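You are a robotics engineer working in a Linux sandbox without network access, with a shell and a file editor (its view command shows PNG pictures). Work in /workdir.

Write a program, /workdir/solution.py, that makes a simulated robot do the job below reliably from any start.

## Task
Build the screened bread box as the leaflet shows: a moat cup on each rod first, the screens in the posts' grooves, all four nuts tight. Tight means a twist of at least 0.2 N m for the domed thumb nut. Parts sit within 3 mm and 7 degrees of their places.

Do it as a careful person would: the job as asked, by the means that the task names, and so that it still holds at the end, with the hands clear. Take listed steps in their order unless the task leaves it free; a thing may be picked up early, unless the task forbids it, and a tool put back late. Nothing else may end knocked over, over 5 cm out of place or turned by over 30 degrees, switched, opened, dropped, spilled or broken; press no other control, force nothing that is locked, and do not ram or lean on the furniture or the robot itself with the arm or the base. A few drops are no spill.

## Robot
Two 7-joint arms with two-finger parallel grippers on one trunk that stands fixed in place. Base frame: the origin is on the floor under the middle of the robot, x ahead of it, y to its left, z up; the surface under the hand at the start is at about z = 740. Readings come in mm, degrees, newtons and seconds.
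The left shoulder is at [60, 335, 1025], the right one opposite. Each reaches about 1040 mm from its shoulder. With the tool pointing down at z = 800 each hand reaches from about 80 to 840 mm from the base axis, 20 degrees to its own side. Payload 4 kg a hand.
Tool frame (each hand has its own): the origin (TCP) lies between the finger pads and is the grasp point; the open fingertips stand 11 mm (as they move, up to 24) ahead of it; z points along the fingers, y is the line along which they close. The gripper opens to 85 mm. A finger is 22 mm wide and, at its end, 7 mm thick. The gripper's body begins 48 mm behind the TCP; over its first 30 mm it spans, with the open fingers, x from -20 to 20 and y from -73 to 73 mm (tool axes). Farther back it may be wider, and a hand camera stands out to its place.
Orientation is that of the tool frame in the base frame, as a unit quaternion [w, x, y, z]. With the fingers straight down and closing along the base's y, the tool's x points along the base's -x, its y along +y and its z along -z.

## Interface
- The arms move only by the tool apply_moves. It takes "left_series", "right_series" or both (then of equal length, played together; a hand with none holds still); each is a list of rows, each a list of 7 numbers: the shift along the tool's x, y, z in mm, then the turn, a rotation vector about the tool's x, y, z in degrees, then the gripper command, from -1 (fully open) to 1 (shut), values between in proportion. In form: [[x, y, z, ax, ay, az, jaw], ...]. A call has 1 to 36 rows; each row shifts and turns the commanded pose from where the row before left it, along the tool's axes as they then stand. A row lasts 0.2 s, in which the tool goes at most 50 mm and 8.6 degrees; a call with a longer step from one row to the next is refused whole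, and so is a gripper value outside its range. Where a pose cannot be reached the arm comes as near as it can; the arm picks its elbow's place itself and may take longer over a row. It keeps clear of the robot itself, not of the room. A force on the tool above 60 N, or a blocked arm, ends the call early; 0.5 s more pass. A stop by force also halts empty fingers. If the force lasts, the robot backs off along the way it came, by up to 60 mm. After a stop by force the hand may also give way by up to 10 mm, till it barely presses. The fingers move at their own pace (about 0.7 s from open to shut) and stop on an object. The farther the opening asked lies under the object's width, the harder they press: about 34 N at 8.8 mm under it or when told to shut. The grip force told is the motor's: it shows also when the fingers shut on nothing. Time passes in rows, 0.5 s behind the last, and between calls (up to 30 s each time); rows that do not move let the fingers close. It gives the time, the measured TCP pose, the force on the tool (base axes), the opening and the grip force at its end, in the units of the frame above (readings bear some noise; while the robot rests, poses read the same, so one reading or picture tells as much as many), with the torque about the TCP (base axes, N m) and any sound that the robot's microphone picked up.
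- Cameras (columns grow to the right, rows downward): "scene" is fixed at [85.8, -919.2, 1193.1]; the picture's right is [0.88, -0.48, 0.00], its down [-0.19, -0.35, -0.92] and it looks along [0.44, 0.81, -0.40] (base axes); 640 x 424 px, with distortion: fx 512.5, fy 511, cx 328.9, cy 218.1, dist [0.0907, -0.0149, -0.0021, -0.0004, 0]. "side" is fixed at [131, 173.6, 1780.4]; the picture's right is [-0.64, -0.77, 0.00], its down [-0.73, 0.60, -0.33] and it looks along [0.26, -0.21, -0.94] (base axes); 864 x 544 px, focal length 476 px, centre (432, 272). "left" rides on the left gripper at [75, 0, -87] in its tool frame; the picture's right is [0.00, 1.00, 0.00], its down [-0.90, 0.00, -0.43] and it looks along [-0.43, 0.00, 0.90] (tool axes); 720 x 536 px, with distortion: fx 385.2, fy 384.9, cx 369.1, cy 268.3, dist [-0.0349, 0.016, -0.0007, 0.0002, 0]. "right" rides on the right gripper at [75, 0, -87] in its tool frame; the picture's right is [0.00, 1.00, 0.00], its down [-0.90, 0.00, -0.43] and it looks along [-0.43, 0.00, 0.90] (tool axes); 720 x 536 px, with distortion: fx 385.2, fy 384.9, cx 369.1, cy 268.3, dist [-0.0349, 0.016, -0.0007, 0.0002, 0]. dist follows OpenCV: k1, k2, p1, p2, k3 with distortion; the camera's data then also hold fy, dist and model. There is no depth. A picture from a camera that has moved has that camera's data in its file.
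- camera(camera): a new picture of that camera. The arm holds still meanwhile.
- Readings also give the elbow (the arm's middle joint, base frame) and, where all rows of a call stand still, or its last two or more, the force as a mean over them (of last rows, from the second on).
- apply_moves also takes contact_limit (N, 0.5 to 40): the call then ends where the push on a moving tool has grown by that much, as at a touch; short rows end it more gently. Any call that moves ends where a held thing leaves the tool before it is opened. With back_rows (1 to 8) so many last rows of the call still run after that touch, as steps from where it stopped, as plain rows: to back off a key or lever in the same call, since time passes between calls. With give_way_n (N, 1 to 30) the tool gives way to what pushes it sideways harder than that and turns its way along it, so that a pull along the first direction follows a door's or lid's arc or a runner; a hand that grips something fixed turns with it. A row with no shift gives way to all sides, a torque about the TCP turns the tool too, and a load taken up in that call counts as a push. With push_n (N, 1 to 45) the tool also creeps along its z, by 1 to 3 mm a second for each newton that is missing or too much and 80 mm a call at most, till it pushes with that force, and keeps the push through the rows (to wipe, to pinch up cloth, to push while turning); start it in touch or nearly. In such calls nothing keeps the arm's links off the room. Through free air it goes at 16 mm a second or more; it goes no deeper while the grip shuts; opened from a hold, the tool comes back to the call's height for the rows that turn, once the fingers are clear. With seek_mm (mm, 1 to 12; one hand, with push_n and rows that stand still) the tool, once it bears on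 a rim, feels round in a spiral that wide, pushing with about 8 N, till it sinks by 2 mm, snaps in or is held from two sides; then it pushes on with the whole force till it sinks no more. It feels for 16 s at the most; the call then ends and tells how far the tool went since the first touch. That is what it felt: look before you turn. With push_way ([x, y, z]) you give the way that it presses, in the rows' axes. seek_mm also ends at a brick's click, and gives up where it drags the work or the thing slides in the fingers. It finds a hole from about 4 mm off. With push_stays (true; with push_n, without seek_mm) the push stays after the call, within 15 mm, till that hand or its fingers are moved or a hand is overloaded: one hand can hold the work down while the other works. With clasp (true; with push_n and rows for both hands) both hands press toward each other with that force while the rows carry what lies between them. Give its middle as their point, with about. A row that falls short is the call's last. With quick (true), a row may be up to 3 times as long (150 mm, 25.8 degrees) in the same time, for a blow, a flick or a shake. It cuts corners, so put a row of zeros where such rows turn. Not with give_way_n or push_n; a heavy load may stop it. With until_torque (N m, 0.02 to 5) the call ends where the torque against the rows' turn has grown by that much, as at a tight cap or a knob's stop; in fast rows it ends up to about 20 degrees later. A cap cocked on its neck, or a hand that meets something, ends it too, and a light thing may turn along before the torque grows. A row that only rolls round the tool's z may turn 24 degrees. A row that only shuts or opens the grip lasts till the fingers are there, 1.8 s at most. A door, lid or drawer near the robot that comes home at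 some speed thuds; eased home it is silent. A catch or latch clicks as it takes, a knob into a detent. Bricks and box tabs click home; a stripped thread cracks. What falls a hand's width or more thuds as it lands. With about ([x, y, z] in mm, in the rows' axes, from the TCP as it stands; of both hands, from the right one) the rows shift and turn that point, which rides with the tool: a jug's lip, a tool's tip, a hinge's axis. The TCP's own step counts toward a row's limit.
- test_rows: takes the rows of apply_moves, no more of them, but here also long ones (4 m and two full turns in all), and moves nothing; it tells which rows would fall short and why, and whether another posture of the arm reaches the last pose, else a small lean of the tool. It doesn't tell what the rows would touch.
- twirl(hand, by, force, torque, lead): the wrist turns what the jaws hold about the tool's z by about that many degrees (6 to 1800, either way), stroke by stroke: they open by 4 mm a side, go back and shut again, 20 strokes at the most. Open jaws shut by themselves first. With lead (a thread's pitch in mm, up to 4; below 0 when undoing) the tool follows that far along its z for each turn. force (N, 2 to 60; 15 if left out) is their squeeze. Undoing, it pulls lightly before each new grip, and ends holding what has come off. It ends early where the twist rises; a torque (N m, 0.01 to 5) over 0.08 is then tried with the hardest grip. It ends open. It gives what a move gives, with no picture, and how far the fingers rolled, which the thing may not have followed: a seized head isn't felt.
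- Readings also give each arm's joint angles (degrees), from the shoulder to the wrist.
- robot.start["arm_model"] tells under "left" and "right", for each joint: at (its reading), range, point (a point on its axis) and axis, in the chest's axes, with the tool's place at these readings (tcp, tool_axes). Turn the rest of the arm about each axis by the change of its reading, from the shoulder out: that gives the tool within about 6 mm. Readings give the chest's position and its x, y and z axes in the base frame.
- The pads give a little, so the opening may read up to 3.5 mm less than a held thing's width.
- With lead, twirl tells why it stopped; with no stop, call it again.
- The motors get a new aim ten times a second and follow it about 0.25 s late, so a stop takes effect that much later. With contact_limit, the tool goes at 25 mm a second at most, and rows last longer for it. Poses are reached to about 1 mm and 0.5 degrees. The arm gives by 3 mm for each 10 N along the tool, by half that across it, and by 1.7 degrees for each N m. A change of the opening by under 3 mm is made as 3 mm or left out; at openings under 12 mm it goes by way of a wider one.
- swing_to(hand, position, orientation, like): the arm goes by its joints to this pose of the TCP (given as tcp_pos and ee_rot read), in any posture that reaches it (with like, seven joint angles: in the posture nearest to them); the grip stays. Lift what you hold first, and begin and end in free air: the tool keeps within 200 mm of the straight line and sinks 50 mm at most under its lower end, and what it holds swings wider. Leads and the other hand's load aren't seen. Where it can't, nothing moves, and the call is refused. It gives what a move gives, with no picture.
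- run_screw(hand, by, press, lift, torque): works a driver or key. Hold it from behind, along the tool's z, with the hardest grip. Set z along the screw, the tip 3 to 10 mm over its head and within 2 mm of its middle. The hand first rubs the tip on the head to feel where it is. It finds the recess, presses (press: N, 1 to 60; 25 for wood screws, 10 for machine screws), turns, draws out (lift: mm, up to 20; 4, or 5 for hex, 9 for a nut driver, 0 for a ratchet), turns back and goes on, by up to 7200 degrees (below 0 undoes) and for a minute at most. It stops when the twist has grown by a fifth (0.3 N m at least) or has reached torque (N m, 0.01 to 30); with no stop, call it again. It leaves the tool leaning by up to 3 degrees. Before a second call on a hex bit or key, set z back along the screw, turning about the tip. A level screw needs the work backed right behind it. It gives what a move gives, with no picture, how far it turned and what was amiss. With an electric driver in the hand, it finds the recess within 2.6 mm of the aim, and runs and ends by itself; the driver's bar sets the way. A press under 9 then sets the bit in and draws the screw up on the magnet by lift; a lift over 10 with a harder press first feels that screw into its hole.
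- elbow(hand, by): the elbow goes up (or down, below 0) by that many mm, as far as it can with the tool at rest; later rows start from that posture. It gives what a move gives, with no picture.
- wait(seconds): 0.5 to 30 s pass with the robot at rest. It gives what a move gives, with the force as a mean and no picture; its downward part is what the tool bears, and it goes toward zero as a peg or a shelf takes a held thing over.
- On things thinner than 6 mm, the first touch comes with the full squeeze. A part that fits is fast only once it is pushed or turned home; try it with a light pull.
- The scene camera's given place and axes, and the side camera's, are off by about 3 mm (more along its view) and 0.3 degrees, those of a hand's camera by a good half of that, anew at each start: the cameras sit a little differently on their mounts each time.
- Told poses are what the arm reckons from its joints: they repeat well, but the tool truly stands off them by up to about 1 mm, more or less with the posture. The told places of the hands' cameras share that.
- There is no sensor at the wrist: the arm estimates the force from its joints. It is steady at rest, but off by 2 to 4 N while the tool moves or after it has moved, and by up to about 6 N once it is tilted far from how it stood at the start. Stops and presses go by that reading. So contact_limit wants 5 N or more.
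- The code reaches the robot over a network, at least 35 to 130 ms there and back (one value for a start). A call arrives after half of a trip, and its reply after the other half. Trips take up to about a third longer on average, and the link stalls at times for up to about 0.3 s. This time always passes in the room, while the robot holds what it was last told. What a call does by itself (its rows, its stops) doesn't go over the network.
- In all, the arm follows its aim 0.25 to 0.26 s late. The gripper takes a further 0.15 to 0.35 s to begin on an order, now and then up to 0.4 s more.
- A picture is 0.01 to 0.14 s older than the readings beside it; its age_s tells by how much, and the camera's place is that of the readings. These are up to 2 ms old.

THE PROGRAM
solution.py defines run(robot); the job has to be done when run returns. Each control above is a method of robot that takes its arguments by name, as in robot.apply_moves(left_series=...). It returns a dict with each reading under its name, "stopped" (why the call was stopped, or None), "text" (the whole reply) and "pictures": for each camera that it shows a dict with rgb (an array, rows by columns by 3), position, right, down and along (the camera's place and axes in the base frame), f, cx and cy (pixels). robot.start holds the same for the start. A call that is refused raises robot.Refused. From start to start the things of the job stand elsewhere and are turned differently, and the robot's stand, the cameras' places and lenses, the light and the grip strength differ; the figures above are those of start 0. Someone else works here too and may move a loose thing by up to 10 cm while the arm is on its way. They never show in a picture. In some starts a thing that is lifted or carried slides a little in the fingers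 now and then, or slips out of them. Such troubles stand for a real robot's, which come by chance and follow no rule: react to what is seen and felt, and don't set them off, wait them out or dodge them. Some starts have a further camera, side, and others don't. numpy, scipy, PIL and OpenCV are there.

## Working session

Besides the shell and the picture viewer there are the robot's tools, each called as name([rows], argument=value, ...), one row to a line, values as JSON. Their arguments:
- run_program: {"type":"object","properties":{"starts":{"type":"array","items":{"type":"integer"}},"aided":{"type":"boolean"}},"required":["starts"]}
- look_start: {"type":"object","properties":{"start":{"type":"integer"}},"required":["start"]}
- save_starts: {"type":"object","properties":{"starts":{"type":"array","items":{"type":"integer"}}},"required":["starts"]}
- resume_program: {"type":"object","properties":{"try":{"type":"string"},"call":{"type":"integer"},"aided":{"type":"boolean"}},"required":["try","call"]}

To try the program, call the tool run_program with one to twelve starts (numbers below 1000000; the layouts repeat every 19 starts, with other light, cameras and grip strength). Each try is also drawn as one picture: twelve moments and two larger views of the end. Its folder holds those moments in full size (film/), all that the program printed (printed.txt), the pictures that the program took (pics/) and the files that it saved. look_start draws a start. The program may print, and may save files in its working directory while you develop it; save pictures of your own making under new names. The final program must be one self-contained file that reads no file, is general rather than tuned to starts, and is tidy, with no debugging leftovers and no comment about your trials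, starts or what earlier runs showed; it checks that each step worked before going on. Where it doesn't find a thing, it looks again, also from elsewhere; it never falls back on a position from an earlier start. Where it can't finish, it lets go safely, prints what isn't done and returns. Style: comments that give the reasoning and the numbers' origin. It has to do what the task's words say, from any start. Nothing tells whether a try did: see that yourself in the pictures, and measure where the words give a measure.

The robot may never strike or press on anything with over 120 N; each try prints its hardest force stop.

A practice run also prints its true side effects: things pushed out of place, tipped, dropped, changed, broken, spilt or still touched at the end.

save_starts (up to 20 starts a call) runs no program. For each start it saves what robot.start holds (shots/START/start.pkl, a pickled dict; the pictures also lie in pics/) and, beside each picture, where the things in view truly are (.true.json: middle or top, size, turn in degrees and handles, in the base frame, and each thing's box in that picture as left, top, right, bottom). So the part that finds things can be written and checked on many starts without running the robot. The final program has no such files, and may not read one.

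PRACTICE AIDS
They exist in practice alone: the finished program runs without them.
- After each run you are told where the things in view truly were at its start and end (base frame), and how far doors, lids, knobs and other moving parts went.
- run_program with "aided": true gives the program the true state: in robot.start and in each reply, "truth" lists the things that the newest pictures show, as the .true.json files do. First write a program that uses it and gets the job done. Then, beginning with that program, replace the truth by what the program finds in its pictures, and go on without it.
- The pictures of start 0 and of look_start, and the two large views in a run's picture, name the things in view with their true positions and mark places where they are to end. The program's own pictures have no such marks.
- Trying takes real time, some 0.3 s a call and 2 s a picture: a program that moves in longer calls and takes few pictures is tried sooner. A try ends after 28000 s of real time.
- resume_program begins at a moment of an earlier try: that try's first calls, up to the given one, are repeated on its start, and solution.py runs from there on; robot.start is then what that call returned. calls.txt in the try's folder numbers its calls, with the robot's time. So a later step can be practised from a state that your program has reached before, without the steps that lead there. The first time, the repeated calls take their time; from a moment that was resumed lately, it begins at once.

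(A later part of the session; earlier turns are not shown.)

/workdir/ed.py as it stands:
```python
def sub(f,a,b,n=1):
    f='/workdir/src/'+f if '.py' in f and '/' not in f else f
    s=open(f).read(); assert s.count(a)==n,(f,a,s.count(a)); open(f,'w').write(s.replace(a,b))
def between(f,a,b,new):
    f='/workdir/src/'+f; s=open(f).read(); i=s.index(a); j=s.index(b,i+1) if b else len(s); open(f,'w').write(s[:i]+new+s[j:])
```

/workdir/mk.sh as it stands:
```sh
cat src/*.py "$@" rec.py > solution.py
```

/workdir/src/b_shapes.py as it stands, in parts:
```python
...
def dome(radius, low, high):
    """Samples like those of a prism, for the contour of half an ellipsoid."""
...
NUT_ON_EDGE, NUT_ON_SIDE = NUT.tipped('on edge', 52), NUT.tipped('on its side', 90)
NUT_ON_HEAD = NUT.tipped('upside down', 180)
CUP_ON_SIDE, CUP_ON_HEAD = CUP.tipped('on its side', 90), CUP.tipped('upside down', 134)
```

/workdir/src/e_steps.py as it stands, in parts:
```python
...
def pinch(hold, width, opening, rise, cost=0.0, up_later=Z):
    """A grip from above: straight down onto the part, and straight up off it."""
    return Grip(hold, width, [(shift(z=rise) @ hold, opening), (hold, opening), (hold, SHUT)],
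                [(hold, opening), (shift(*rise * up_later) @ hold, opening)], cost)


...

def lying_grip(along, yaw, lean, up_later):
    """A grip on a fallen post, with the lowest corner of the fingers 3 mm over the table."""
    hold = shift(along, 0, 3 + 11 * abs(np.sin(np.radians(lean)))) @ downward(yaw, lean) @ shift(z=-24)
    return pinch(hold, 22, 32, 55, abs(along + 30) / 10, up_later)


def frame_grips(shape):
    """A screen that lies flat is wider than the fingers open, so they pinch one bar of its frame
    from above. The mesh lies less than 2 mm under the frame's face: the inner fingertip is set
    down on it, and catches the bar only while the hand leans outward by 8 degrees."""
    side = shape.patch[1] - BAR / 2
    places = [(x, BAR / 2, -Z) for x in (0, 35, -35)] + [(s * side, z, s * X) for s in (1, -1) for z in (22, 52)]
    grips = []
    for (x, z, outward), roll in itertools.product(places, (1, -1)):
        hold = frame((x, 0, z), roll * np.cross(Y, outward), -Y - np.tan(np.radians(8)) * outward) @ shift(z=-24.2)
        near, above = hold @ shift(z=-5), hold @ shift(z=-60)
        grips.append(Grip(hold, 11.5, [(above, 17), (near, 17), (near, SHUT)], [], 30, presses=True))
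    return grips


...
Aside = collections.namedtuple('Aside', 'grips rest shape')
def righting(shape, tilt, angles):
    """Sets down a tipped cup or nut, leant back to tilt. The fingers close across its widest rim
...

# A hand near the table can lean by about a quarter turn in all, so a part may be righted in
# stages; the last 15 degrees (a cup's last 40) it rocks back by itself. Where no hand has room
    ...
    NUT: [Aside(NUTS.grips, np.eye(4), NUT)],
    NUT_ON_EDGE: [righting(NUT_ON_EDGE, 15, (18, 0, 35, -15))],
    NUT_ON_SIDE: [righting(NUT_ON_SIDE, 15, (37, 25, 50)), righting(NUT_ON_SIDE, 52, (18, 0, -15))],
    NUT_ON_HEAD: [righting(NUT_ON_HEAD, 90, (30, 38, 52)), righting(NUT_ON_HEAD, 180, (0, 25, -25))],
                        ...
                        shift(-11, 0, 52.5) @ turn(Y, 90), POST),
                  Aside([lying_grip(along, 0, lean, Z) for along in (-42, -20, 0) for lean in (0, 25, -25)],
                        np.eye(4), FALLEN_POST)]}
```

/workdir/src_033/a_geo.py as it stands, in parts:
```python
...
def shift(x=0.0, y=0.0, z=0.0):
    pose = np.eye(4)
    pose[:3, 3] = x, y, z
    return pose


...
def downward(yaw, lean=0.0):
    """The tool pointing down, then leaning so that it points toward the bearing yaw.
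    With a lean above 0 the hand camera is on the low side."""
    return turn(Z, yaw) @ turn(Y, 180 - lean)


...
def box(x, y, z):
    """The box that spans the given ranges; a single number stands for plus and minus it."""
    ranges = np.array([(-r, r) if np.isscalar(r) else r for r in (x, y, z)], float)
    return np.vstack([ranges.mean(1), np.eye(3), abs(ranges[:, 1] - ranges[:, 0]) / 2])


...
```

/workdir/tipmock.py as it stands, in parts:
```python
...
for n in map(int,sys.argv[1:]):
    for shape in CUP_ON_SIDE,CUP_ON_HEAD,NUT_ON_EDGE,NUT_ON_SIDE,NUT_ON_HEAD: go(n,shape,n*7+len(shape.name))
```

```bash
cd /workdir; python3 - <<'E'
from ed import *
between('e_steps.py',"def lying_grip(","def frame_grips",'''def lying_grip(along, yaw, lean, up_later=Z, width=22):
    """A grip on a fallen part, with the lowest corner of the fingers 3 mm over the table."""
    hold = shift(along, 0, 3 + 11 * abs(np.sin(np.radians(lean)))) @ downward(yaw, lean) @ shift(z=-24)
    return pinch(hold, width, width + 10, 55, abs(along + 30) / 10, up_later)


''')
sub('e_steps.py',"lying_grip(along, 0, lean, Z)","lying_grip(along, 0, lean)")
sub('e_steps.py',"""# A hand near the table can lean""",'''def lengthwise(shape, width):
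    """Moves a tipped nut as it lies, by its foot and its dome. That may fit in beside the box."""
    return Aside([lying_grip(0, yaw, lean, Z, width) for yaw in (90, 270) for lean in (0, 20, -20, 35, -35)],
                 np.eye(4), shape)


# A hand near the table can lean''')
sub('e_steps.py',"[righting(NUT_ON_EDGE, 15, (18, 0, 35, -15))]","[righting(NUT_ON_EDGE, 15, (18, 0, 35, -15)), righting(NUT_ON_EDGE, 52, (0, 30, -30)),\n                  lengthwise(NUT_ON_EDGE, 24)]")
sub('e_steps.py',"righting(NUT_ON_SIDE, 52, (18, 0, -15))]","righting(NUT_ON_SIDE, 52, (18, 0, -15)),\n                  righting(NUT_ON_SIDE, 90, (0, 30, -30)), lengthwise(NUT_ON_SIDE, 20)]")
sub('./tipmock.py',"for shape in CUP_ON_SIDE,CUP_ON_HEAD,NUT_ON_EDGE,NUT_ON_SIDE,NUT_ON_HEAD:","for shape in NUT_ON_EDGE,NUT_ON_SIDE,NUT_ON_HEAD:")
E
timeout 500 sh par.sh tipmock.py "2 8 10 12 14 16" "3 9 11 13 15 17 18" >/dev/null; cat o1.txt o2.txt | grep -E "^[23] |!!|\[" | cut -c1-200
```

```text
2 4 cpu=5 nut on edge:r-30 nut on edge:l-10 nut:l-6
2 4 cpu=7 nut on its side:l-6 nut on edge:l-12 nut:l-13
2 4 cpu=7 nut upside down:l-16 nut on its side:r-18 nut:r-5
12 3 cpu=5 nut upside down:r-6 nut on its side:l-4 !!the left hand did not arrive: [-0.   0.  -0.  -0.   3.   6.5] [ 483. -112.] [ l move gap40 arm40 ease0]
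3 4 cpu=6 nut on edge:l-11 nut on edge:l-3 nut:l-9
3 4 cpu=5 nut on its side:r-16 nut on its side:l-23 nut:l-5
3 4 cpu=7 nut upside down:l-8 nut on its side:r-18 nut:r-4
11 3 cpu=1 !!there is no way for a nut on edge to its seat [584.   2.]
```

```bash
cd /workdir; rm -rf src_047; cp -r src src_047; sh mk.sh; timeout 300 python3 mock.py 4 | cut -c1-200
```

```text
4 t=2529 cpu=80 floorNone:l-9 over:r0 over:l-2 squar:r1 squar:l1 squar:r4 squar:l4 roofNone:r-11 over:l-6 strok0:r0 strok2:l4 strok1:l0 strok3:r2
```

run_program(starts=[76,77,78,79,80,81,82,83,84,85,86,87])

```text
start 76: the program ran to its end; ended at 2390 s after 1089 calls; force stops 0; side effects: none; picture: runs/047_start76/film.png
truly, at the start (base frame, mm): bread box plinth middle [510.0, -40.0, 831.0], turned -90.0 degrees; rimmed floor board middle [541.0, 231.0, 768.0], turned -94.0 degrees; green roof board middle [501.0, -295.0, 769.0], turned -81.0 degrees; moat cup middle [293.0, -211.0, 756.0], turned -91.0 degrees; grooved post middle [371.0, -141.0, 792.0], turned -62.0 degrees; moat cup middle [285.0, -281.0, 756.0], turned -95.0 degrees; grooved post middle [354.0, -276.0, 792.0], turned 65.0 degrees; moat cup middle [300.0, -391.0, 756.0], turned -90.0 degrees; grooved post middle [315.0, -335.0, 792.0], turned 7.0 degrees; moat cup middle [355.0, -477.0, 756.0], turned 70.0 degrees; grooved post middle [504.0, -446.0, 792.0], turned -178.0 degrees; long fly screen middle [383.0, 245.0, 798.0], turned -105.0 degrees; long fly screen middle [350.0, 254.0, 798.0], turned -105.0 degrees; short fly screen middle [317.0, 263.0, 798.0], turned -105.0 degrees; short fly screen middle [284.0, 271.0, 798.0], turned -105.0 degrees; domed thumb nut middle [348.0, -10.0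, 750.0], turned -51.0 degrees
truly, at the end (base frame, mm): bread box plinth middle [511.0, -40.0, 831.0], turned -91.0 degrees; rimmed floor board middle [511.0, -40.0, 794.0], turned -91.0 degrees; green roof board middle [510.0, -39.0, 908.0], turned -91.0 degrees; moat cup middle [442.0, 51.0, 772.0], turned -125.0 degrees; grooved post middle [439.0, -129.0, 848.0], turned 0.0 degrees; moat cup middle [582.0, 48.0, 772.0], turned -79.0 degrees; grooved post middle [579.0, -130.0, 848.0], turned 90.0 degrees; moat cup middle [440.0, -129.0, 772.0], turned -97.0 degrees; grooved post middle [442.0, 51.0, 848.0], turned -91.0 degrees; moat cup middle [579.0, -130.0, 772.0], turned 70.0 degrees; grooved post middle [582.0, 50.0, 848.0], turned 178.0 degrees; long fly screen middle [580.0, -40.0, 848.0], turned -91.0 degrees; long fly screen middle [440.0, -38.0, 848.0], turned -91.0 degrees; short fly screen middle [509.0, -129.0, 848.0], turned 179.0 degrees; short fly screen middle [512.0, 51.0, 848.0], turned 180.0 degrees; domed thumb nut middle [442.0, 51.0, 919.0], turned -78.0 degrees
Trouble: the nut is not where it was.
The bread box is built.

start 77: the program ran to its end; ended at 2408 s after 1074 calls; force stops 0; side effects: none; picture: runs/047_start77/film.png
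truly, at the start (base frame, mm): bread box plinth middle [503.0, -88.0, 831.0], turned -100.0 degrees; rimmed floor board middle [516.0, 186.0, 768.0], turned -88.0 degrees; green roof board middle [528.0, -383.0, 769.0], turned -104.0 degrees; moat cup middle [279.0, -257.0, 756.0], turned -101.0 degrees; grooved post middle [274.0, -175.0, 792.0], turned -64.0 degrees; moat cup middle [266.0, -343.0, 756.0], turned -91.0 degrees; grooved post middle [390.0, -279.0, 792.0], turned 71.0 degrees; moat cup middle [304.0, -418.0, 756.0], turned -94.0 degrees; grooved post middle [368.0, -345.0, 792.0], turned 3.0 degrees; moat cup middle [280.0, -526.0, 756.0], turned -54.0 degrees; grooved post middle [391.0, -507.0, 792.0], turned 178.0 degrees; long fly screen middle [373.0, 201.0, 798.0], turned -94.0 degrees; long fly screen middle [339.0, 203.0, 798.0], turned -94.0 degrees; short fly screen middle [305.0, 205.0, 798.0], turned -94.0 degrees; short fly screen middle [271.0, 207.0, 798.0], turned -94.0 degrees; domed thumb nut middle [266.0, -27.0, 750.0], turned 69.0 degrees
truly, at the end (base frame, mm): bread box plinth middle [505.0, -87.0, 831.0], turned -101.0 degrees; rimmed floor board middle [505.0, -87.0, 794.0], turned -101.0 degrees; green roof board middle [504.0, -86.0, 908.0], turned -101.0 degrees; moat cup middle [419.0, -162.0, 772.0], turned -110.0 degrees; grooved post middle [453.0, 15.0, 848.0], turned -102.0 degrees; moat cup middle [453.0, 14.0, 772.0], turned -75.0 degrees; grooved post middle [557.0, -189.0, 848.0], turned 79.0 degrees; moat cup middle [591.0, -12.0, 772.0], turned -152.0 degrees; grooved post middle [419.0, -162.0, 848.0], turned -11.0 degrees; moat cup middle [557.0, -188.0, 772.0], turned -50.0 degrees; grooved post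 middle [590.0, -11.0, 848.0], turned 168.0 degrees; long fly screen middle [573.0, -99.0, 848.0], turned -100.0 degrees; long fly screen middle [436.0, -73.0, 848.0], turned -101.0 degrees; short fly screen middle [521.0, 2.0, 848.0], turned 170.0 degrees; short fly screen middle [487.0, -175.0, 848.0], turned 169.0 degrees; domed thumb nut middle [419.0, -163.0, 919.0], turned 63.0 degrees
Trouble: the post does not sit right.
The bread box is built.

start 78: the program ran to its end; ended at 2921 s after 1290 calls; force stops 0; side effects: none; picture: runs/047_start78/film.png
truly, at the start (base frame, mm): bread box plinth middle [536.0, -7.0, 831.0], turned -91.0 degrees; rimmed floor board middle [578.0, 238.0, 768.0], turned -87.0 degrees; green roof board middle [555.0, -268.0, 769.0], turned -93.0 degrees; moat cup middle [321.0, -106.0, 756.0], turned -65.0 degrees; grooved post middle [419.0, -192.0, 792.0], turned -112.0 degrees; moat cup middle [355.0, -196.0, 756.0], turned -62.0 degrees; grooved post middle [414.0, -233.0, 792.0], turned 94.0 degrees; moat cup middle [331.0, -298.0, 756.0], turned -117.0 degrees; grooved post middle [434.0, -310.0, 792.0], turned 8.0 degrees; moat cup middle [340.0, -426.0, 756.0], turned -66.0 degrees; grooved post middle [400.0, -356.0, 792.0], turned 172.0 degrees; long fly screen middle [423.0, 339.0, 798.0], turned -57.0 degrees; long fly screen middle [395.0, 320.0, 798.0], turned -57.0 degrees; short fly screen middle [366.0, 302.0, 798.0], turned -57.0 degrees; short fly screen middle [338.0, 283.0, 798.0], turned -57.0 degrees; domed thumb nut middle [382.0, 70.0, 750.0], turned 30.0 degrees
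truly, at the end (base frame, mm): bread box plinth middle [537.0, -6.0, 831.0], turned -91.0 degrees; rimmed floor board middle [537.0, -7.0, 794.0], turned -91.0 degrees; green roof board middle [536.0, -6.0, 908.0], turned -91.0 degrees; moat cup middle [605.0, -98.0, 772.0], turned -69.0 degrees; grooved post middle [468.0, 85.0, 848.0], turned -92.0 degrees; moat cup middle [609.0, 81.0, 772.0], turned -57.0 degrees; grooved post middle [465.0, -94.0, 848.0], turned -1.0 degrees; moat cup middle [469.0, 85.0, 772.0], turned -130.0 degrees; grooved post middle [605.0, -97.0, 848.0], turned 88.0 degrees; moat cup middle [465.0, -95.0, 772.0], turned -23.0 degrees; grooved post middle [608.0, 82.0, 848.0], turned 179.0 degrees; long fly screen middle [467.0, -5.0, 848.0], turned -91.0 degrees; long fly screen middle [607.0, -8.0, 848.0], turned -91.0 degrees; short fly screen middle [538.0, 83.0, 848.0], turned -1.0 degrees; short fly screen middle [534.0, -95.0, 848.0], turned 179.0 degrees; domed thumb nut middle [465.0, -95.0, 919.0], turned 33.0 degrees
Trouble: the cup upside down is not where it was.
Trouble: the post does not sit right.
Trouble: the roof does not sit right.
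The bread box is built.

start 79: the program ran to its end; ended at 2560 s after 1153 calls; force stops 0; side effects: none; picture: runs/047_start79/film.png
truly, at the start (base frame, mm): bread box plinth middle [571.0, -56.0, 831.0], turned -91.0 degrees; rimmed floor board middle [578.0, 235.0, 768.0], turned -79.0 degrees; green roof board middle [590.0, -305.0, 769.0], turned -86.0 degrees; moat cup middle [399.0, -157.0, 756.0], turned 71.0 degrees; grooved post middle [468.0, -277.0, 792.0], turned -92.0 degrees; moat cup middle [359.0, -296.0, 756.0], turned -86.0 degrees; grooved post middle [336.0, -167.0, 792.0], turned 99.0 degrees; moat cup middle [320.0, -391.0, 756.0], turned -79.0 degrees; grooved post middle [424.0, -275.0, 792.0], turned 10.0 degrees; moat cup middle [520.0, -466.0, 756.0], turned 162.0 degrees; grooved post middle [432.0, -417.0, 792.0], turned -156.0 degrees; long fly screen middle [425.0, 271.0, 798.0], turned -89.0 degrees; long fly screen middle [391.0, 270.0, 798.0], turned -89.0 degrees; short fly screen middle [357.0, 270.0, 798.0], turned -89.0 degrees; short fly screen middle [323.0, 269.0, 798.0], turned -89.0 degrees; domed thumb nut middle [387.0, 5.0, 750.0], turned -47.0 degrees
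truly, at the end (base frame, mm): bread box plinth middle [572.0, -54.0, 831.0], turned -92.0 degrees; rimmed floor board middle [572.0, -55.0, 794.0], turned -92.0 degrees; green roof board middle [571.0, -54.0, 908.0], turned -92.0 degrees; moat cup middle [504.0, 38.0, 772.0], turned 84.0 degrees; grooved post middle [639.0, -146.0, 848.0], turned 88.0 degrees; moat cup middle [644.0, 33.0, 772.0], turned -87.0 degrees; grooved post middle [644.0, 34.0, 848.0], turned 178.0 degrees; moat cup middle [500.0, -142.0, 772.0], turned 79.0 degrees; grooved post middle [500.0, -142.0, 848.0], turned -2.0 degrees; moat cup middle [640.0, -146.0, 772.0], turned 158.0 degrees; grooved post middle [504.0, 38.0, 848.0], turned -91.0 degrees; long fly screen middle [501.0, -52.0, 848.0], turned -91.0 degrees; long fly screen middle [641.0, -56.0, 848.0], turned -91.0 degrees; short fly screen middle [573.0, 36.0, 848.0], turned 178.0 degrees; short fly screen middle [569.0, -144.0, 848.0], turned 178.0 degrees; domed thumb nut middle [644.0, 34.0, 919.0], turned -83.0 degrees
Trouble: the cup upside down is not where it was.
Trouble: the right hand did not arrive: stopped in row 6 (right hand): the held thing left the tool; the commanded pose is now the measured one.
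The bread box is built.

start 80: the program ran to its end; ended at 2461 s after 1136 calls; force stops 0; side effects: none; picture: runs/047_start80/film.png
truly, at the start (base frame, mm): bread box plinth middle [616.0, 0.0, 831.0], turned 178.0 degrees; rimmed floor board middle [644.0, 240.0, 768.0], turned -93.0 degrees; green roof board middle [621.0, -239.0, 769.0], turned -95.0 degrees; moat cup middle [421.0, -109.0, 756.0], turned -125.0 degrees; grooved post middle [465.0, -189.0, 792.0], turned -111.0 degrees; moat cup middle [392.0, -220.0, 756.0], turned -81.0 degrees; grooved post middle [462.0, -244.0, 792.0], turned 85.0 degrees; moat cup middle [394.0, -305.0, 756.0], turned -99.0 degrees; grooved post middle [473.0, -306.0, 792.0], turned -18.0 degrees; moat cup middle [411.0, -417.0, 756.0], turned -93.0 degrees; grooved post middle [559.0, -398.0, 792.0], turned 163.0 degrees; long fly screen middle [487.0, 294.0, 798.0], turned -88.0 degrees; long fly screen middle [453.0, 293.0, 798.0], turned -88.0 degrees; short fly screen middle [419.0, 292.0, 798.0], turned -88.0 degrees; short fly screen middle [385.0, 291.0, 798.0], turned -88.0 degrees; domed thumb nut middle [458.0, 131.0, 750.0], turned 45.0 degrees
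truly, at the end (base frame, mm): bread box plinth middle [616.0, 0.0, 831.0], turned 176.0 degrees; rimmed floor board middle [617.0, 0.0, 794.0], turned 176.0 degrees; green roof board middle [616.0, 0.0, 908.0], turned 177.0 degrees; moat cup middle [710.0, 65.0, 772.0], turned -106.0 degrees; grooved post middle [710.0, 64.0, 848.0], turned 174.0 degrees; moat cup middle [523.0, -63.0, 772.0], turned -80.0 degrees; grooved post middle [701.0, -75.0, 848.0], turned 87.0 degrees; moat cup middle [701.0, -75.0, 772.0], turned -104.0 degrees; grooved post middle [522.0, -64.0, 848.0], turned -3.0 degrees; moat cup middle [531.0, 75.0, 772.0], turned -99.0 degrees; grooved post middle [531.0, 75.0, 848.0], turned -94.0 degrees; long fly screen middle [621.0, 69.0, 848.0], turned -4.0 degrees; long fly screen middle [611.0, -70.0, 848.0], turned -4.0 degrees; short fly screen middle [526.0, 5.0, 848.0], turned -94.0 degrees; short fly screen middle [705.0, -6.0, 848.0], turned -94.0 degrees; domed thumb nut middle [702.0, -75.0, 919.0], turned 12.0 degrees
The bread box is built.

start 81: the program ran to its end; ended at 2483 s after 1074 calls; force stops 0; side effects: none; picture: runs/047_start81/film.png
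truly, at the start (base frame, mm): bread box plinth middle [481.0, 5.0, 831.0], turned -88.0 degrees; rimmed floor board middle [519.0, 293.0, 768.0], turned -93.0 degrees; green roof board middle [509.0, -278.0, 769.0], turned -85.0 degrees; moat cup middle [276.0, -106.0, 756.0], turned -61.0 degrees; grooved post middle [338.0, -127.0, 792.0], turned -86.0 degrees; moat cup middle [305.0, -190.0, 756.0], turned -85.0 degrees; grooved post middle [367.0, -237.0, 792.0], turned 69.0 degrees; moat cup middle [280.0, -267.0, 756.0], turned -81.0 degrees; grooved post middle [352.0, -289.0, 792.0], turned -26.0 degrees; moat cup middle [352.0, -430.0, 756.0], turned -95.0 degrees; grooved post middle [292.0, -325.0, 792.0], turned 156.0 degrees; long fly screen middle [378.0, 325.0, 798.0], turned -89.0 degrees; long fly screen middle [344.0, 324.0, 798.0], turned -89.0 degrees; short fly screen middle [310.0, 323.0, 798.0], turned -89.0 degrees; short fly screen middle [276.0, 322.0, 798.0], turned -89.0 degrees; domed thumb nut middle [404.0, 178.0, 750.0], turned 104.0 degrees
truly, at the end (base frame, mm): bread box plinth middle [482.0, 8.0, 831.0], turned -88.0 degrees; rimmed floor board middle [482.0, 7.0, 794.0], turned -88.0 degrees; green roof board middle [483.0, 8.0, 908.0], turned -87.0 degrees; moat cup middle [417.0, -85.0, 772.0], turned -74.0 degrees; grooved post middle [408.0, 94.0, 848.0], turned -88.0 degrees; moat cup middle [408.0, 94.0, 772.0], turned -23.0 degrees; grooved post middle [556.0, -79.0, 848.0], turned 92.0 degrees; moat cup middle [557.0, -80.0, 772.0], turned -79.0 degrees; grooved post middle [416.0, -85.0, 848.0], turned 2.0 degrees; moat cup middle [548.0, 100.0, 772.0], turned -107.0 degrees; grooved post middle [548.0, 100.0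, 848.0], turned -178.0 degrees; long fly screen middle [552.0, 11.0, 848.0], turned -88.0 degrees; long fly screen middle [412.0, 5.0, 848.0], turned -87.0 degrees; short fly screen middle [478.0, 98.0, 848.0], turned -178.0 degrees; short fly screen middle [486.0, -82.0, 848.0], turned -177.0 degrees; domed thumb nut middle [416.0, -85.0, 919.0], turned 108.0 degrees
Trouble: the long screen does not sit right.
The bread box is built.

start 82: the program ran to its end; ended at 2291 s after 1052 calls; force stops 0; side effects: none; picture: runs/047_start82/film.png
truly, at the start (base frame, mm): bread box plinth middle [549.0, -41.0, 831.0], turned -99.0 degrees; rimmed floor board middle [604.0, 227.0, 768.0], turned -87.0 degrees; green roof board middle [590.0, -324.0, 769.0], turned -92.0 degrees; moat cup middle [354.0, -163.0, 756.0], turned 12.0 degrees; grooved post middle [466.0, -239.0, 792.0], turned -122.0 degrees; moat cup middle [341.0, -258.0, 756.0], turned -110.0 degrees; grooved post middle [408.0, -284.0, 792.0], turned 71.0 degrees; moat cup middle [328.0, -361.0, 756.0], turned -100.0 degrees; grooved post middle [468.0, -304.0, 792.0], turned -11.0 degrees; moat cup middle [311.0, -462.0, 756.0], turned -88.0 degrees; grooved post middle [429.0, -465.0, 792.0], turned 165.0 degrees; long fly screen middle [422.0, 268.0, 798.0], turned -73.0 degrees; long fly screen middle [389.0, 258.0, 798.0], turned -73.0 degrees; short fly screen middle [357.0, 249.0, 798.0], turned -73.0 degrees; short fly screen middle [324.0, 239.0, 798.0], turned -73.0 degrees; domed thumb nut middle [449.0, 132.0, 750.0], turned -64.0 degrees
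truly, at the end (base frame, mm): bread box plinth middle [551.0, -39.0, 831.0], turned -98.0 degrees; rimmed floor board middle [551.0, -40.0, 794.0], turned -98.0 degrees; green roof board middle [550.0, -39.0, 908.0], turned -98.0 degrees; moat cup middle [633.0, 39.0, 772.0], turned 27.0 degrees; grooved post middle [494.0, 60.0, 848.0], turned -99.0 degrees; moat cup middle [607.0, -138.0, 772.0], turned -89.0 degrees; grooved post middle [606.0, -138.0, 848.0], turned 82.0 degrees; moat cup middle [468.0, -118.0, 772.0], turned -89.0 degrees; grooved post middle [468.0, -118.0, 848.0], turned -8.0 degrees; moat cup middle [494.0, 59.0, 772.0], turned -48.0 degrees; grooved post middle [633.0, 40.0, 848.0], turned 170.0 degrees; long fly screen middle [481.0, -28.0, 848.0], turned -98.0 degrees; long fly screen middle [619.0, -49.0, 848.0], turned -99.0 degrees; short fly screen middle [563.0, 51.0, 848.0], turned 172.0 degrees; short fly screen middle [537.0, -127.0, 848.0], turned 172.0 degrees; domed thumb nut middle [468.0, -118.0, 919.0], turned -87.0 degrees
The bread box is built.

start 83: the program ran to its end; ended at 2363 s after 1013 calls; force stops 0; side effects: none; picture: runs/047_start83/film.png
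truly, at the start (base frame, mm): bread box plinth middle [571.0, 53.0, 831.0], turned 179.0 degrees; rimmed floor board middle [574.0, 319.0, 768.0], turned -92.0 degrees; green roof board middle [584.0, -201.0, 769.0], turned -86.0 degrees; moat cup middle [344.0, -112.0, 756.0], turned -109.0 degrees; grooved post middle [324.0, -27.0, 792.0], turned -56.0 degrees; moat cup middle [361.0, -181.0, 756.0], turned -95.0 degrees; grooved post middle [425.0, -124.0, 792.0], turned 99.0 degrees; moat cup middle [359.0, -284.0, 756.0], turned -80.0 degrees; grooved post middle [458.0, -218.0, 792.0], turned -20.0 degrees; moat cup middle [497.0, -392.0, 756.0], turned 4.0 degrees; grooved post middle [456.0, -332.0, 792.0], turned -149.0 degrees; long fly screen middle [426.0, 309.0, 798.0], turned -102.0 degrees; long fly screen middle [392.0, 316.0, 798.0], turned -102.0 degrees; short fly screen middle [359.0, 324.0, 798.0], turned -102.0 degrees; short fly screen middle [326.0, 331.0, 798.0], turned -102.0 degrees; domed thumb nut middle [387.0, 69.0, 750.0], turned 94.0 degrees
truly, at the end (base frame, mm): bread box plinth middle [569.0, 117.0, 831.0], turned 148.0 degrees; rimmed floor board middle [569.0, 117.0, 794.0], turned 148.0 degrees; green roof board middle [570.0, 118.0, 908.0], turned 148.0 degrees; moat cup middle [455.0, 106.0, 772.0], turned -127.0 degrees; grooved post middle [456.0, 106.0, 848.0], turned -32.0 degrees; moat cup middle [609.0, 10.0, 772.0], turned -127.0 degrees; grooved post middle [682.0, 129.0, 848.0], turned 148.0 degrees; moat cup middle [682.0, 130.0, 772.0], turned -110.0 degrees; grooved post middle [608.0, 11.0, 848.0], turned 58.0 degrees; moat cup middle [530.0, 224.0, 772.0], turned -31.0 degrees; grooved post middle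 [530.0, 225.0, 848.0], turned -122.0 degrees; long fly screen middle [606.0, 176.0, 848.0], turned 148.0 degrees; long fly screen middle [532.0, 59.0, 848.0], turned 148.0 degrees; short fly screen middle [645.0, 70.0, 848.0], turned -122.0 degrees; short fly screen middle [493.0, 166.0, 848.0], turned -122.0 degrees; domed thumb nut middle [456.0, 105.0, 925.0], turned 40.0 degrees
Trouble: the long screen does not sit right.
Trouble: the right hand did not arrive: stopped in row 7 (right hand): the held thing left the tool; the commanded pose is now the measured one.
Trouble: there is no way for a nut to its seat.
Trouble: the nut on edge is not where it was.
Trouble: the nut on edge is not where it was.
Trouble: the nut on edge is not where it was.
Trouble: the nut on edge is not where it was.
Trouble: there is no way for a nut on its side to its seat.
Trouble: there is no way for a nut on edge to its seat.
Trouble: the nut on edge is not where it was.
Trouble: a plinth is no longer where it was.
Trouble: there is no way for a nut to its seat.
Not done: 1 x nut to fit, 4 x nut to tighten.

start 84: the program ran to its end; ended at 2924 s after 1332 calls; force stops 0; side effects: none; picture: runs/047_start84/film.png
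truly, at the start (base frame, mm): bread box plinth middle [605.0, 60.0, 831.0], turned -88.0 degrees; rimmed floor board middle [636.0, 353.0, 768.0], turned -78.0 degrees; green roof board middle [597.0, -220.0, 769.0], turned -83.0 degrees; moat cup middle [369.0, 8.0, 756.0], turned -106.0 degrees; grooved post middle [448.0, -87.0, 792.0], turned -107.0 degrees; moat cup middle [392.0, -134.0, 756.0], turned -89.0 degrees; grooved post middle [464.0, -150.0, 792.0], turned 117.0 degrees; moat cup middle [377.0, -240.0, 756.0], turned -114.0 degrees; grooved post middle [459.0, -230.0, 792.0], turned 0.0 degrees; moat cup middle [429.0, -387.0, 756.0], turned -175.0 degrees; grooved post middle [587.0, -371.0, 792.0], turned 174.0 degrees; long fly screen middle [477.0, 334.0, 798.0], turned -91.0 degrees; long fly screen middle [443.0, 334.0, 798.0], turned -91.0 degrees; short fly screen middle [409.0, 335.0, 798.0], turned -91.0 degrees; short fly screen middle [375.0, 335.0, 798.0], turned -91.0 degrees; domed thumb nut middle [431.0, 141.0, 750.0], turned 31.0 degrees
truly, at the end (base frame, mm): bread box plinth middle [604.0, 61.0, 831.0], turned -88.0 degrees; rimmed floor board middle [604.0, 60.0, 794.0], turned -88.0 degrees; green roof board middle [604.0, 61.0, 908.0], turned -88.0 degrees; moat cup middle [537.0, -31.0, 772.0], turned -59.0 degrees; grooved post middle [531.0, 149.0, 848.0], turned -88.0 degrees; moat cup middle [676.0, -27.0, 772.0], turned -95.0 degrees; grooved post middle [671.0, 152.0, 848.0], turned -178.0 degrees; moat cup middle [671.0, 152.0, 772.0], turned -108.0 degrees; grooved post middle [536.0, -31.0, 848.0], turned 1.0 degrees; moat cup middle [532.0, 149.0, 772.0], turned 172.0 degrees; grooved post middle [676.0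, -28.0, 848.0], turned -177.0 degrees; long fly screen middle [533.0, 59.0, 848.0], turned -88.0 degrees; long fly screen middle [673.0, 62.0, 848.0], turned -88.0 degrees; short fly screen middle [601.0, 150.0, 848.0], turned -179.0 degrees; short fly screen middle [606.0, -30.0, 848.0], turned -178.0 degrees; domed thumb nut middle [531.0, 149.0, 919.0], turned 39.0 degrees
Trouble: the left hand did not arrive: stopped in row 4 (left hand): the held thing left the tool; the commanded pose is now the measured one.
Trouble: the right hand did not arrive: stopped in row 7 (right hand): the held thing left the tool; the commanded pose is now the measured one.
Trouble: the long screen does not sit right.
Trouble: the roof does not sit right.
The bread box is built.

start 85: the program ran to its end; ended at 2558 s after 1141 calls; force stops 0; side effects: none; picture: runs/047_start85/film.png
truly, at the start (base frame, mm): bread box plinth middle [532.0, -6.0, 831.0], turned -92.0 degrees; rimmed floor board middle [594.0, 305.0, 768.0], turned -87.0 degrees; green roof board middle [560.0, -270.0, 769.0], turned -82.0 degrees; moat cup middle [331.0, -133.0, 756.0], turned -90.0 degrees; grooved post middle [403.0, -186.0, 792.0], turned -119.0 degrees; moat cup middle [339.0, -202.0, 756.0], turned -103.0 degrees; grooved post middle [412.0, -247.0, 792.0], turned 113.0 degrees; moat cup middle [354.0, -291.0, 756.0], turned -102.0 degrees; grooved post middle [429.0, -298.0, 792.0], turned 12.0 degrees; moat cup middle [324.0, -383.0, 756.0], turned -57.0 degrees; grooved post middle [407.0, -411.0, 792.0], turned 171.0 degrees; long fly screen middle [436.0, 283.0, 798.0], turned -112.0 degrees; long fly screen middle [404.0, 295.0, 798.0], turned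 -112.0 degrees; short fly screen middle [373.0, 308.0, 798.0], turned -112.0 degrees; short fly screen middle [341.0, 321.0, 798.0], turned -112.0 degrees; domed thumb nut middle [355.0, 111.0, 750.0], turned 53.0 degrees
truly, at the end (base frame, mm): bread box plinth middle [533.0, -5.0, 831.0], turned -93.0 degrees; rimmed floor board middle [534.0, -6.0, 794.0], turned -93.0 degrees; green roof board middle [533.0, -5.0, 908.0], turned -93.0 degrees; moat cup middle [607.0, 81.0, 772.0], turned -72.0 degrees; grooved post middle [468.0, 88.0, 848.0], turned -92.0 degrees; moat cup middle [599.0, -98.0, 772.0], turned -105.0 degrees; grooved post middle [598.0, -99.0, 848.0], turned 87.0 degrees; moat cup middle [460.0, -91.0, 772.0], turned -128.0 degrees; grooved post middle [459.0, -92.0, 848.0], turned -3.0 degrees; moat cup middle [468.0, 87.0, 772.0], turned -67.0 degrees; grooved post middle [607.0, 81.0, 848.0], turned 177.0 degrees; long fly screen middle [463.0, -2.0, 848.0], turned -93.0 degrees; long fly screen middle [603.0, -8.0, 848.0], turned -93.0 degrees; short fly screen middle [538.0, 84.0, 848.0], turned 177.0 degrees; short fly screen middle [528.0, -95.0, 848.0], turned 177.0 degrees; domed thumb nut middle [468.0, 88.0, 919.0], turned 33.0 degrees
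Trouble: the roof does not sit right.
The bread box is built.

start 86: the program ran to its end; ended at 3105 s after 1357 calls; force stops 0; side effects: none; picture: runs/047_start86/film.png
truly, at the start (base frame, mm): bread box plinth middle [532.0, 83.0, 831.0], turned -179.0 degrees; rimmed floor board middle [568.0, 313.0, 768.0], turned -93.0 degrees; green roof board middle [547.0, -191.0, 769.0], turned -88.0 degrees; moat cup middle [338.0, -74.0, 756.0], turned -62.0 degrees; grooved post middle [449.0, -53.0, 792.0], turned -88.0 degrees; moat cup middle [364.0, -154.0, 756.0], turned -78.0 degrees; grooved post middle [421.0, -148.0, 792.0], turned 89.0 degrees; moat cup middle [322.0, -268.0, 756.0], turned -64.0 degrees; grooved post middle [397.0, -244.0, 792.0], turned 8.0 degrees; moat cup middle [393.0, -381.0, 756.0], turned 82.0 degrees; grooved post middle [494.0, -331.0, 792.0], turned 169.0 degrees; long fly screen middle [434.0, 286.0, 798.0], turned -92.0 degrees; long fly screen middle [400.0, 287.0, 798.0], turned -92.0 degrees; short fly screen middle [366.0, 289.0, 798.0], turned -92.0 degrees; short fly screen middle [332.0, 290.0, 798.0], turned -92.0 degrees; domed thumb nut middle [405.0, -62.0, 750.0], turned 150.0 degrees
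truly, at the end (base frame, mm): bread box plinth middle [533.0, 86.0, 831.0], turned -178.0 degrees; rimmed floor board middle [533.0, 85.0, 794.0], turned -178.0 degrees; green roof board middle [533.0, 86.0, 908.0], turned -178.0 degrees; moat cup middle [621.0, 158.0, 772.0], turned -46.0 degrees; grooved post middle [441.0, 153.0, 848.0], turned -88.0 degrees; moat cup middle [624.0, 19.0, 772.0], turned -76.0 degrees; grooved post middle [620.0, 158.0, 848.0], turned 177.0 degrees; moat cup middle [441.0, 153.0, 772.0], turned 42.0 degrees; grooved post middle [624.0, 19.0, 848.0], turned 93.0 degrees; moat cup middle [444.0, 14.0, 772.0], turned 149.0 degrees; grooved post middle [445.0, 13.0, 848.0], turned 2.0 degrees; long fly screen middle [535.0, 16.0, 848.0], turned -178.0 degrees; long fly screen middle [531.0, 156.0, 848.0], turned -178.0 degrees; short fly screen middle [443.0, 83.0, 848.0], turned -88.0 degrees; short fly screen middle [622.0, 88.0, 848.0], turned -88.0 degrees; domed thumb nut middle [621.0, 159.0, 919.0], turned 133.0 degrees
Trouble: the right hand did not arrive: stopped in row 4 (right hand): the held thing left the tool; the commanded pose is now the measured one.
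Trouble: the right hand did not arrive: stopped in row 4 (right hand): the held thing left the tool; the commanded pose is now the measured one.
Trouble: the right hand did not arrive: stopped in row 5 (right hand): the held thing left the tool; the commanded pose is now the measured one.
Trouble: the left hand did not arrive: stopped in row 7 (left hand): the held thing left the tool; the commanded pose is now the measured one.
Trouble: the left hand did not arrive: stopped in row 7 (left hand): the force on the tool changed by as much as was asked; the commanded pose now lies on the row's line, as far along as the tool got.
The bread box is built.

start 87: the program ran to its end; ended at 2881 s after 1237 calls; force stops 0; side effects: none; picture: runs/047_start87/film.png
truly, at the start (base frame, mm): bread box plinth middle [475.0, 10.0, 831.0], turned -90.0 degrees; rimmed floor board middle [534.0, 267.0, 768.0], turned -88.0 degrees; green roof board middle [511.0, -253.0, 769.0], turned -98.0 degrees; moat cup middle [313.0, -31.0, 756.0], turned -67.0 degrees; grooved post middle [315.0, -120.0, 792.0], turned -105.0 degrees; moat cup middle [273.0, -195.0, 756.0], turned -101.0 degrees; grooved post middle [353.0, -184.0, 792.0], turned 114.0 degrees; moat cup middle [291.0, -266.0, 756.0], turned -91.0 degrees; grooved post middle [357.0, -272.0, 792.0], turned 36.0 degrees; moat cup middle [285.0, -338.0, 756.0], turned 113.0 degrees; grooved post middle [368.0, -384.0, 792.0], turned -179.0 degrees; long fly screen middle [373.0, 269.0, 798.0], turned -83.0 degrees; long fly screen middle [339.0, 265.0, 798.0], turned -83.0 degrees; short fly screen middle [305.0, 260.0, 798.0], turned -83.0 degrees; short fly screen middle [271.0, 256.0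, 798.0], turned -83.0 degrees; domed thumb nut middle [250.0, 43.0, 750.0], turned 28.0 degrees
truly, at the end (base frame, mm): bread box plinth middle [479.0, 8.0, 831.0], turned -92.0 degrees; rimmed floor board middle [479.0, 7.0, 794.0], turned -92.0 degrees; green roof board middle [479.0, 9.0, 908.0], turned -92.0 degrees; moat cup middle [406.0, -79.0, 772.0], turned -42.0 degrees; grooved post middle [412.0, 101.0, 848.0], turned -92.0 degrees; moat cup middle [412.0, 101.0, 772.0], turned -73.0 degrees; grooved post middle [546.0, -84.0, 848.0], turned 89.0 degrees; moat cup middle [545.0, -85.0, 772.0], turned -86.0 degrees; grooved post middle [406.0, -79.0, 848.0], turned -2.0 degrees; moat cup middle [551.0, 95.0, 772.0], turned -172.0 degrees; grooved post middle [551.0, 96.0, 848.0], turned -94.0 degrees; long fly screen middle [409.0, 11.0, 848.0], turned -92.0 degrees; long fly screen middle [548.0, 6.0, 848.0], turned -92.0 degrees; short fly screen middle [481.0, 98.0, 848.0], turned 178.0 degrees; short fly screen middle [476.0, -81.0, 848.0], turned 178.0 degrees; domed thumb nut middle [406.0, -80.0, 919.0], turned -77.0 degrees
Trouble: the left hand did not arrive: stopped in row 4 (left hand): the held thing left the tool; the commanded pose is now the measured one.
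Trouble: the post has slipped out of the fingers.
Trouble: the nut is not where it was.
The bread box is built.
```

```bash
cd /workdir; for s in 84 87; do grep -E " (trouble|way what=(fallen|post))" runs/047_start$s/notes.txt | awk '{ $2=""; $3=""; $4=""; print }' | cut -c1-110; echo; done; grep -E " (trouble|way what=nut)" runs/047_start83/notes.txt | awk '{ $2=""; $3=""; $4=""; print }' | cut -c1-110
```

```text
253    way what=post arm=left at=[447. -87. 740.] seat=2 to=[531. 149. 796.] worth=-6
288    way what=post arm=left at=[ 463. -150. 740.] seat=3 to=[671. 152. 796.] worth=-6
323    way what=post arm=left at=[ 458. -230. 740.] seat=1 to=[536. -31. 796.] worth=-6
332    trouble what=the left hand did not arrive: stopped in row 4 (left hand): the held thing left the tool; 
363    way what=post arm=right at=[ 458. -230. 740.] seat=1 to=[536. -31. 796.] worth=-10
392    way what=post arm=right at=[ 587. -370. 740.] seat=0 to=[675. -27. 796.] worth=-13
401    trouble what=the right hand did not arrive: stopped in row 7 (right hand): the held thing left the tool
432    way what=fallen post arm=right at=[ 717. -297. 739.] seat=None to=[384. 51. 792.] worth=-22
449    way what=post arm=right at=[372. 52. 740.] seat=0 to=[675. -27. 796.] worth=-12
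513    trouble what=the long screen does not sit right
695    trouble what=the roof does not sit right

130    trouble what=the left hand did not arrive: stopped in row 4 (left hand): the held thing left the tool; 
267    way what=post arm=left at=[ 353. -183. 740.] seat=0 to=[544. -79. 796.] worth=-9
302    way what=post arm=left at=[ 315. -119. 740.] seat=2 to=[407. 101. 796.] worth=-11
336    way what=post arm=left at=[ 357. -271. 740.] seat=1 to=[405. -79. 796.] worth=-15
367    way what=post arm=right at=[ 368. -383. 740.] seat=3 to=[546. 100. 796.] worth=-15
376    trouble what=the post has slipped out of the fingers
407    way what=fallen post arm=left at=[ 337. -451. 740.] seat=None to=[ 275. -230. 792.] worth=-23
426    way what=post arm=left at=[ 275. -219. 740.] seat=3 to=[545. 101. 796.] worth=-12
700    trouble what=the nut is not where it was

414    trouble what=the long screen does not sit right
575    way what=nut arm=right at=[386. 69. 741.] seat=0 to=[480. -14. 909.] worth=-3
600    way what=nut arm=left at=[375. -5. 740.] seat=2 to=[662. 122. 909.] worth=-5
625    way what=nut arm=right at=[301. 66. 740.] seat=3 to=[659. -18. 909.] worth=-7
637    trouble what=the right hand did not arrive: stopped in row 7 (right hand): the held thing left the tool
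668    way what=nut arm=right at=[406. 124. 740.] seat=3 to=[659. -18. 909.] worth=-8
693    trouble what=there is no way for a nut to its seat
722    way what=nut arm=right at=[442. 146. 741.] seat=1 to=[482. 125. 909.] worth=-23
725    trouble what=the nut on edge is not where it was
756    way what=nut arm=right at=[442. 145. 741.] seat=1 to=[482. 125. 908.] worth=-27
760    trouble what=the nut on edge is not where it was
791    way what=nut arm=right at=[442. 145. 741.] seat=1 to=[482. 125. 908.] worth=-30
796    way what=nut on edge arm=right at=[441. 146. 740.] seat=None to=[ 341. -147. 740.] worth=-22
799    trouble what=the nut on edge is not where it was
830    way what=nut arm=right at=[442. 146. 741.] seat=1 to=[482. 125. 909.] worth=-33
833    trouble what=the nut on edge is not where it was
864    way what=nut arm=left at=[442. 145. 741.] seat=1 to=[482. 125. 908.] worth=-37
869    way what=nut on its side arm=right at=[442. 147. 741.] seat=None to=[322. 12. 750.] worth=-38
874    trouble what=there is no way for a nut on its side to its seat
902    way what=nut arm=right at=[442. 146. 741.] seat=1 to=[482. 125. 908.] worth=-36
906    way what=nut on edge arm=right at=[441. 145. 741.] seat=None to=[330. 83. 740.] worth=-17
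910    trouble what=there is no way for a nut on edge to its seat
938    way what=nut arm=right at=[442. 146. 741.] seat=1 to=[482. 125. 909.] worth=-38
941    trouble what=the nut on edge is not where it was
972    way what=nut arm=left at=[442. 145. 741.] seat=1 to=[482. 125. 908.] worth=-37
977    way what=nut on its side arm=right at=[443. 148. 741.] seat=None to=[322. 12. 750.] worth=-26
981    trouble what=a plinth is no longer where it was
1012    trouble what=there is no way for a nut to its seat
```

```bash
cd /workdir; ls; wc src/*; cat mk.sh; ls runs 2>/dev/null | tail -20
```

```text
base.py
brief.sh
calib.py
calls.py
cand.py
closeset.pkl
closeset.py
crop.py
cups.py
dev.py
drift.py
ed.py
exp
fallen.py
fits.pkl
kin_test.py
layouts.png
lib_dev.py
lie.py
lie2.py
lie3.py
lie4.py
lie_cup.pkl
lie_nut.pkl
maps.py
misses.py
mk.sh
mkres.py
mock.py
mont.py
nb.sh
nutcrop.py
nutfit.py
nuts.pkl
nuts.py
o1.txt
o2.txt
par.sh
pics
plinthtrack.py
postchk.py
postyaw.py
rec.py
redo.py
regress.py
regsum.py
resurvey.py
runs
scrtest.py
shots
show.py
slides.py
slipstat.py
solution.py
spots.pkl
spots.py
src
src_025
src_027
src_029
src_030
src_033
src_047
start0
stats1.py
stiff.py
stn.py
strokes.py
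strokes2.py
sv.txt
svy.py
swingchk.py
t.py
t2.py
tbl.py
tipmock.py
track.py
track2.py
truths.txt
v1.png
v2.png
w1.pkl
w2.pkl
w3.pkl
weak.py
why.py
why2.py
worlds.py
worlds1.pkl
worlds2.pkl
xkin.py
xstart.py
   162    827   5851 src/a_geo.py
   165   1346   9611 src/b_shapes.py
   248   1525  12361 src/c_arm.py
   450   3099  24112 src/d_sight.py
   176   1790  11581 src/e_steps.py
   242   1713  12563 src/f_plan.py
   794   4904  43409 src/g_job.py
  2237  15204 119488 total
cat src/*.py "$@" rec.py > solution.py
039_start57
040_start57
041_start57
042_start57
043_start71
044_start57
045_start57
046_start57
047_start76
047_start77
047_start78
047_start79
047_start80
047_start81
047_start82
047_start83
047_start84
047_start85
047_start86
047_start87
```

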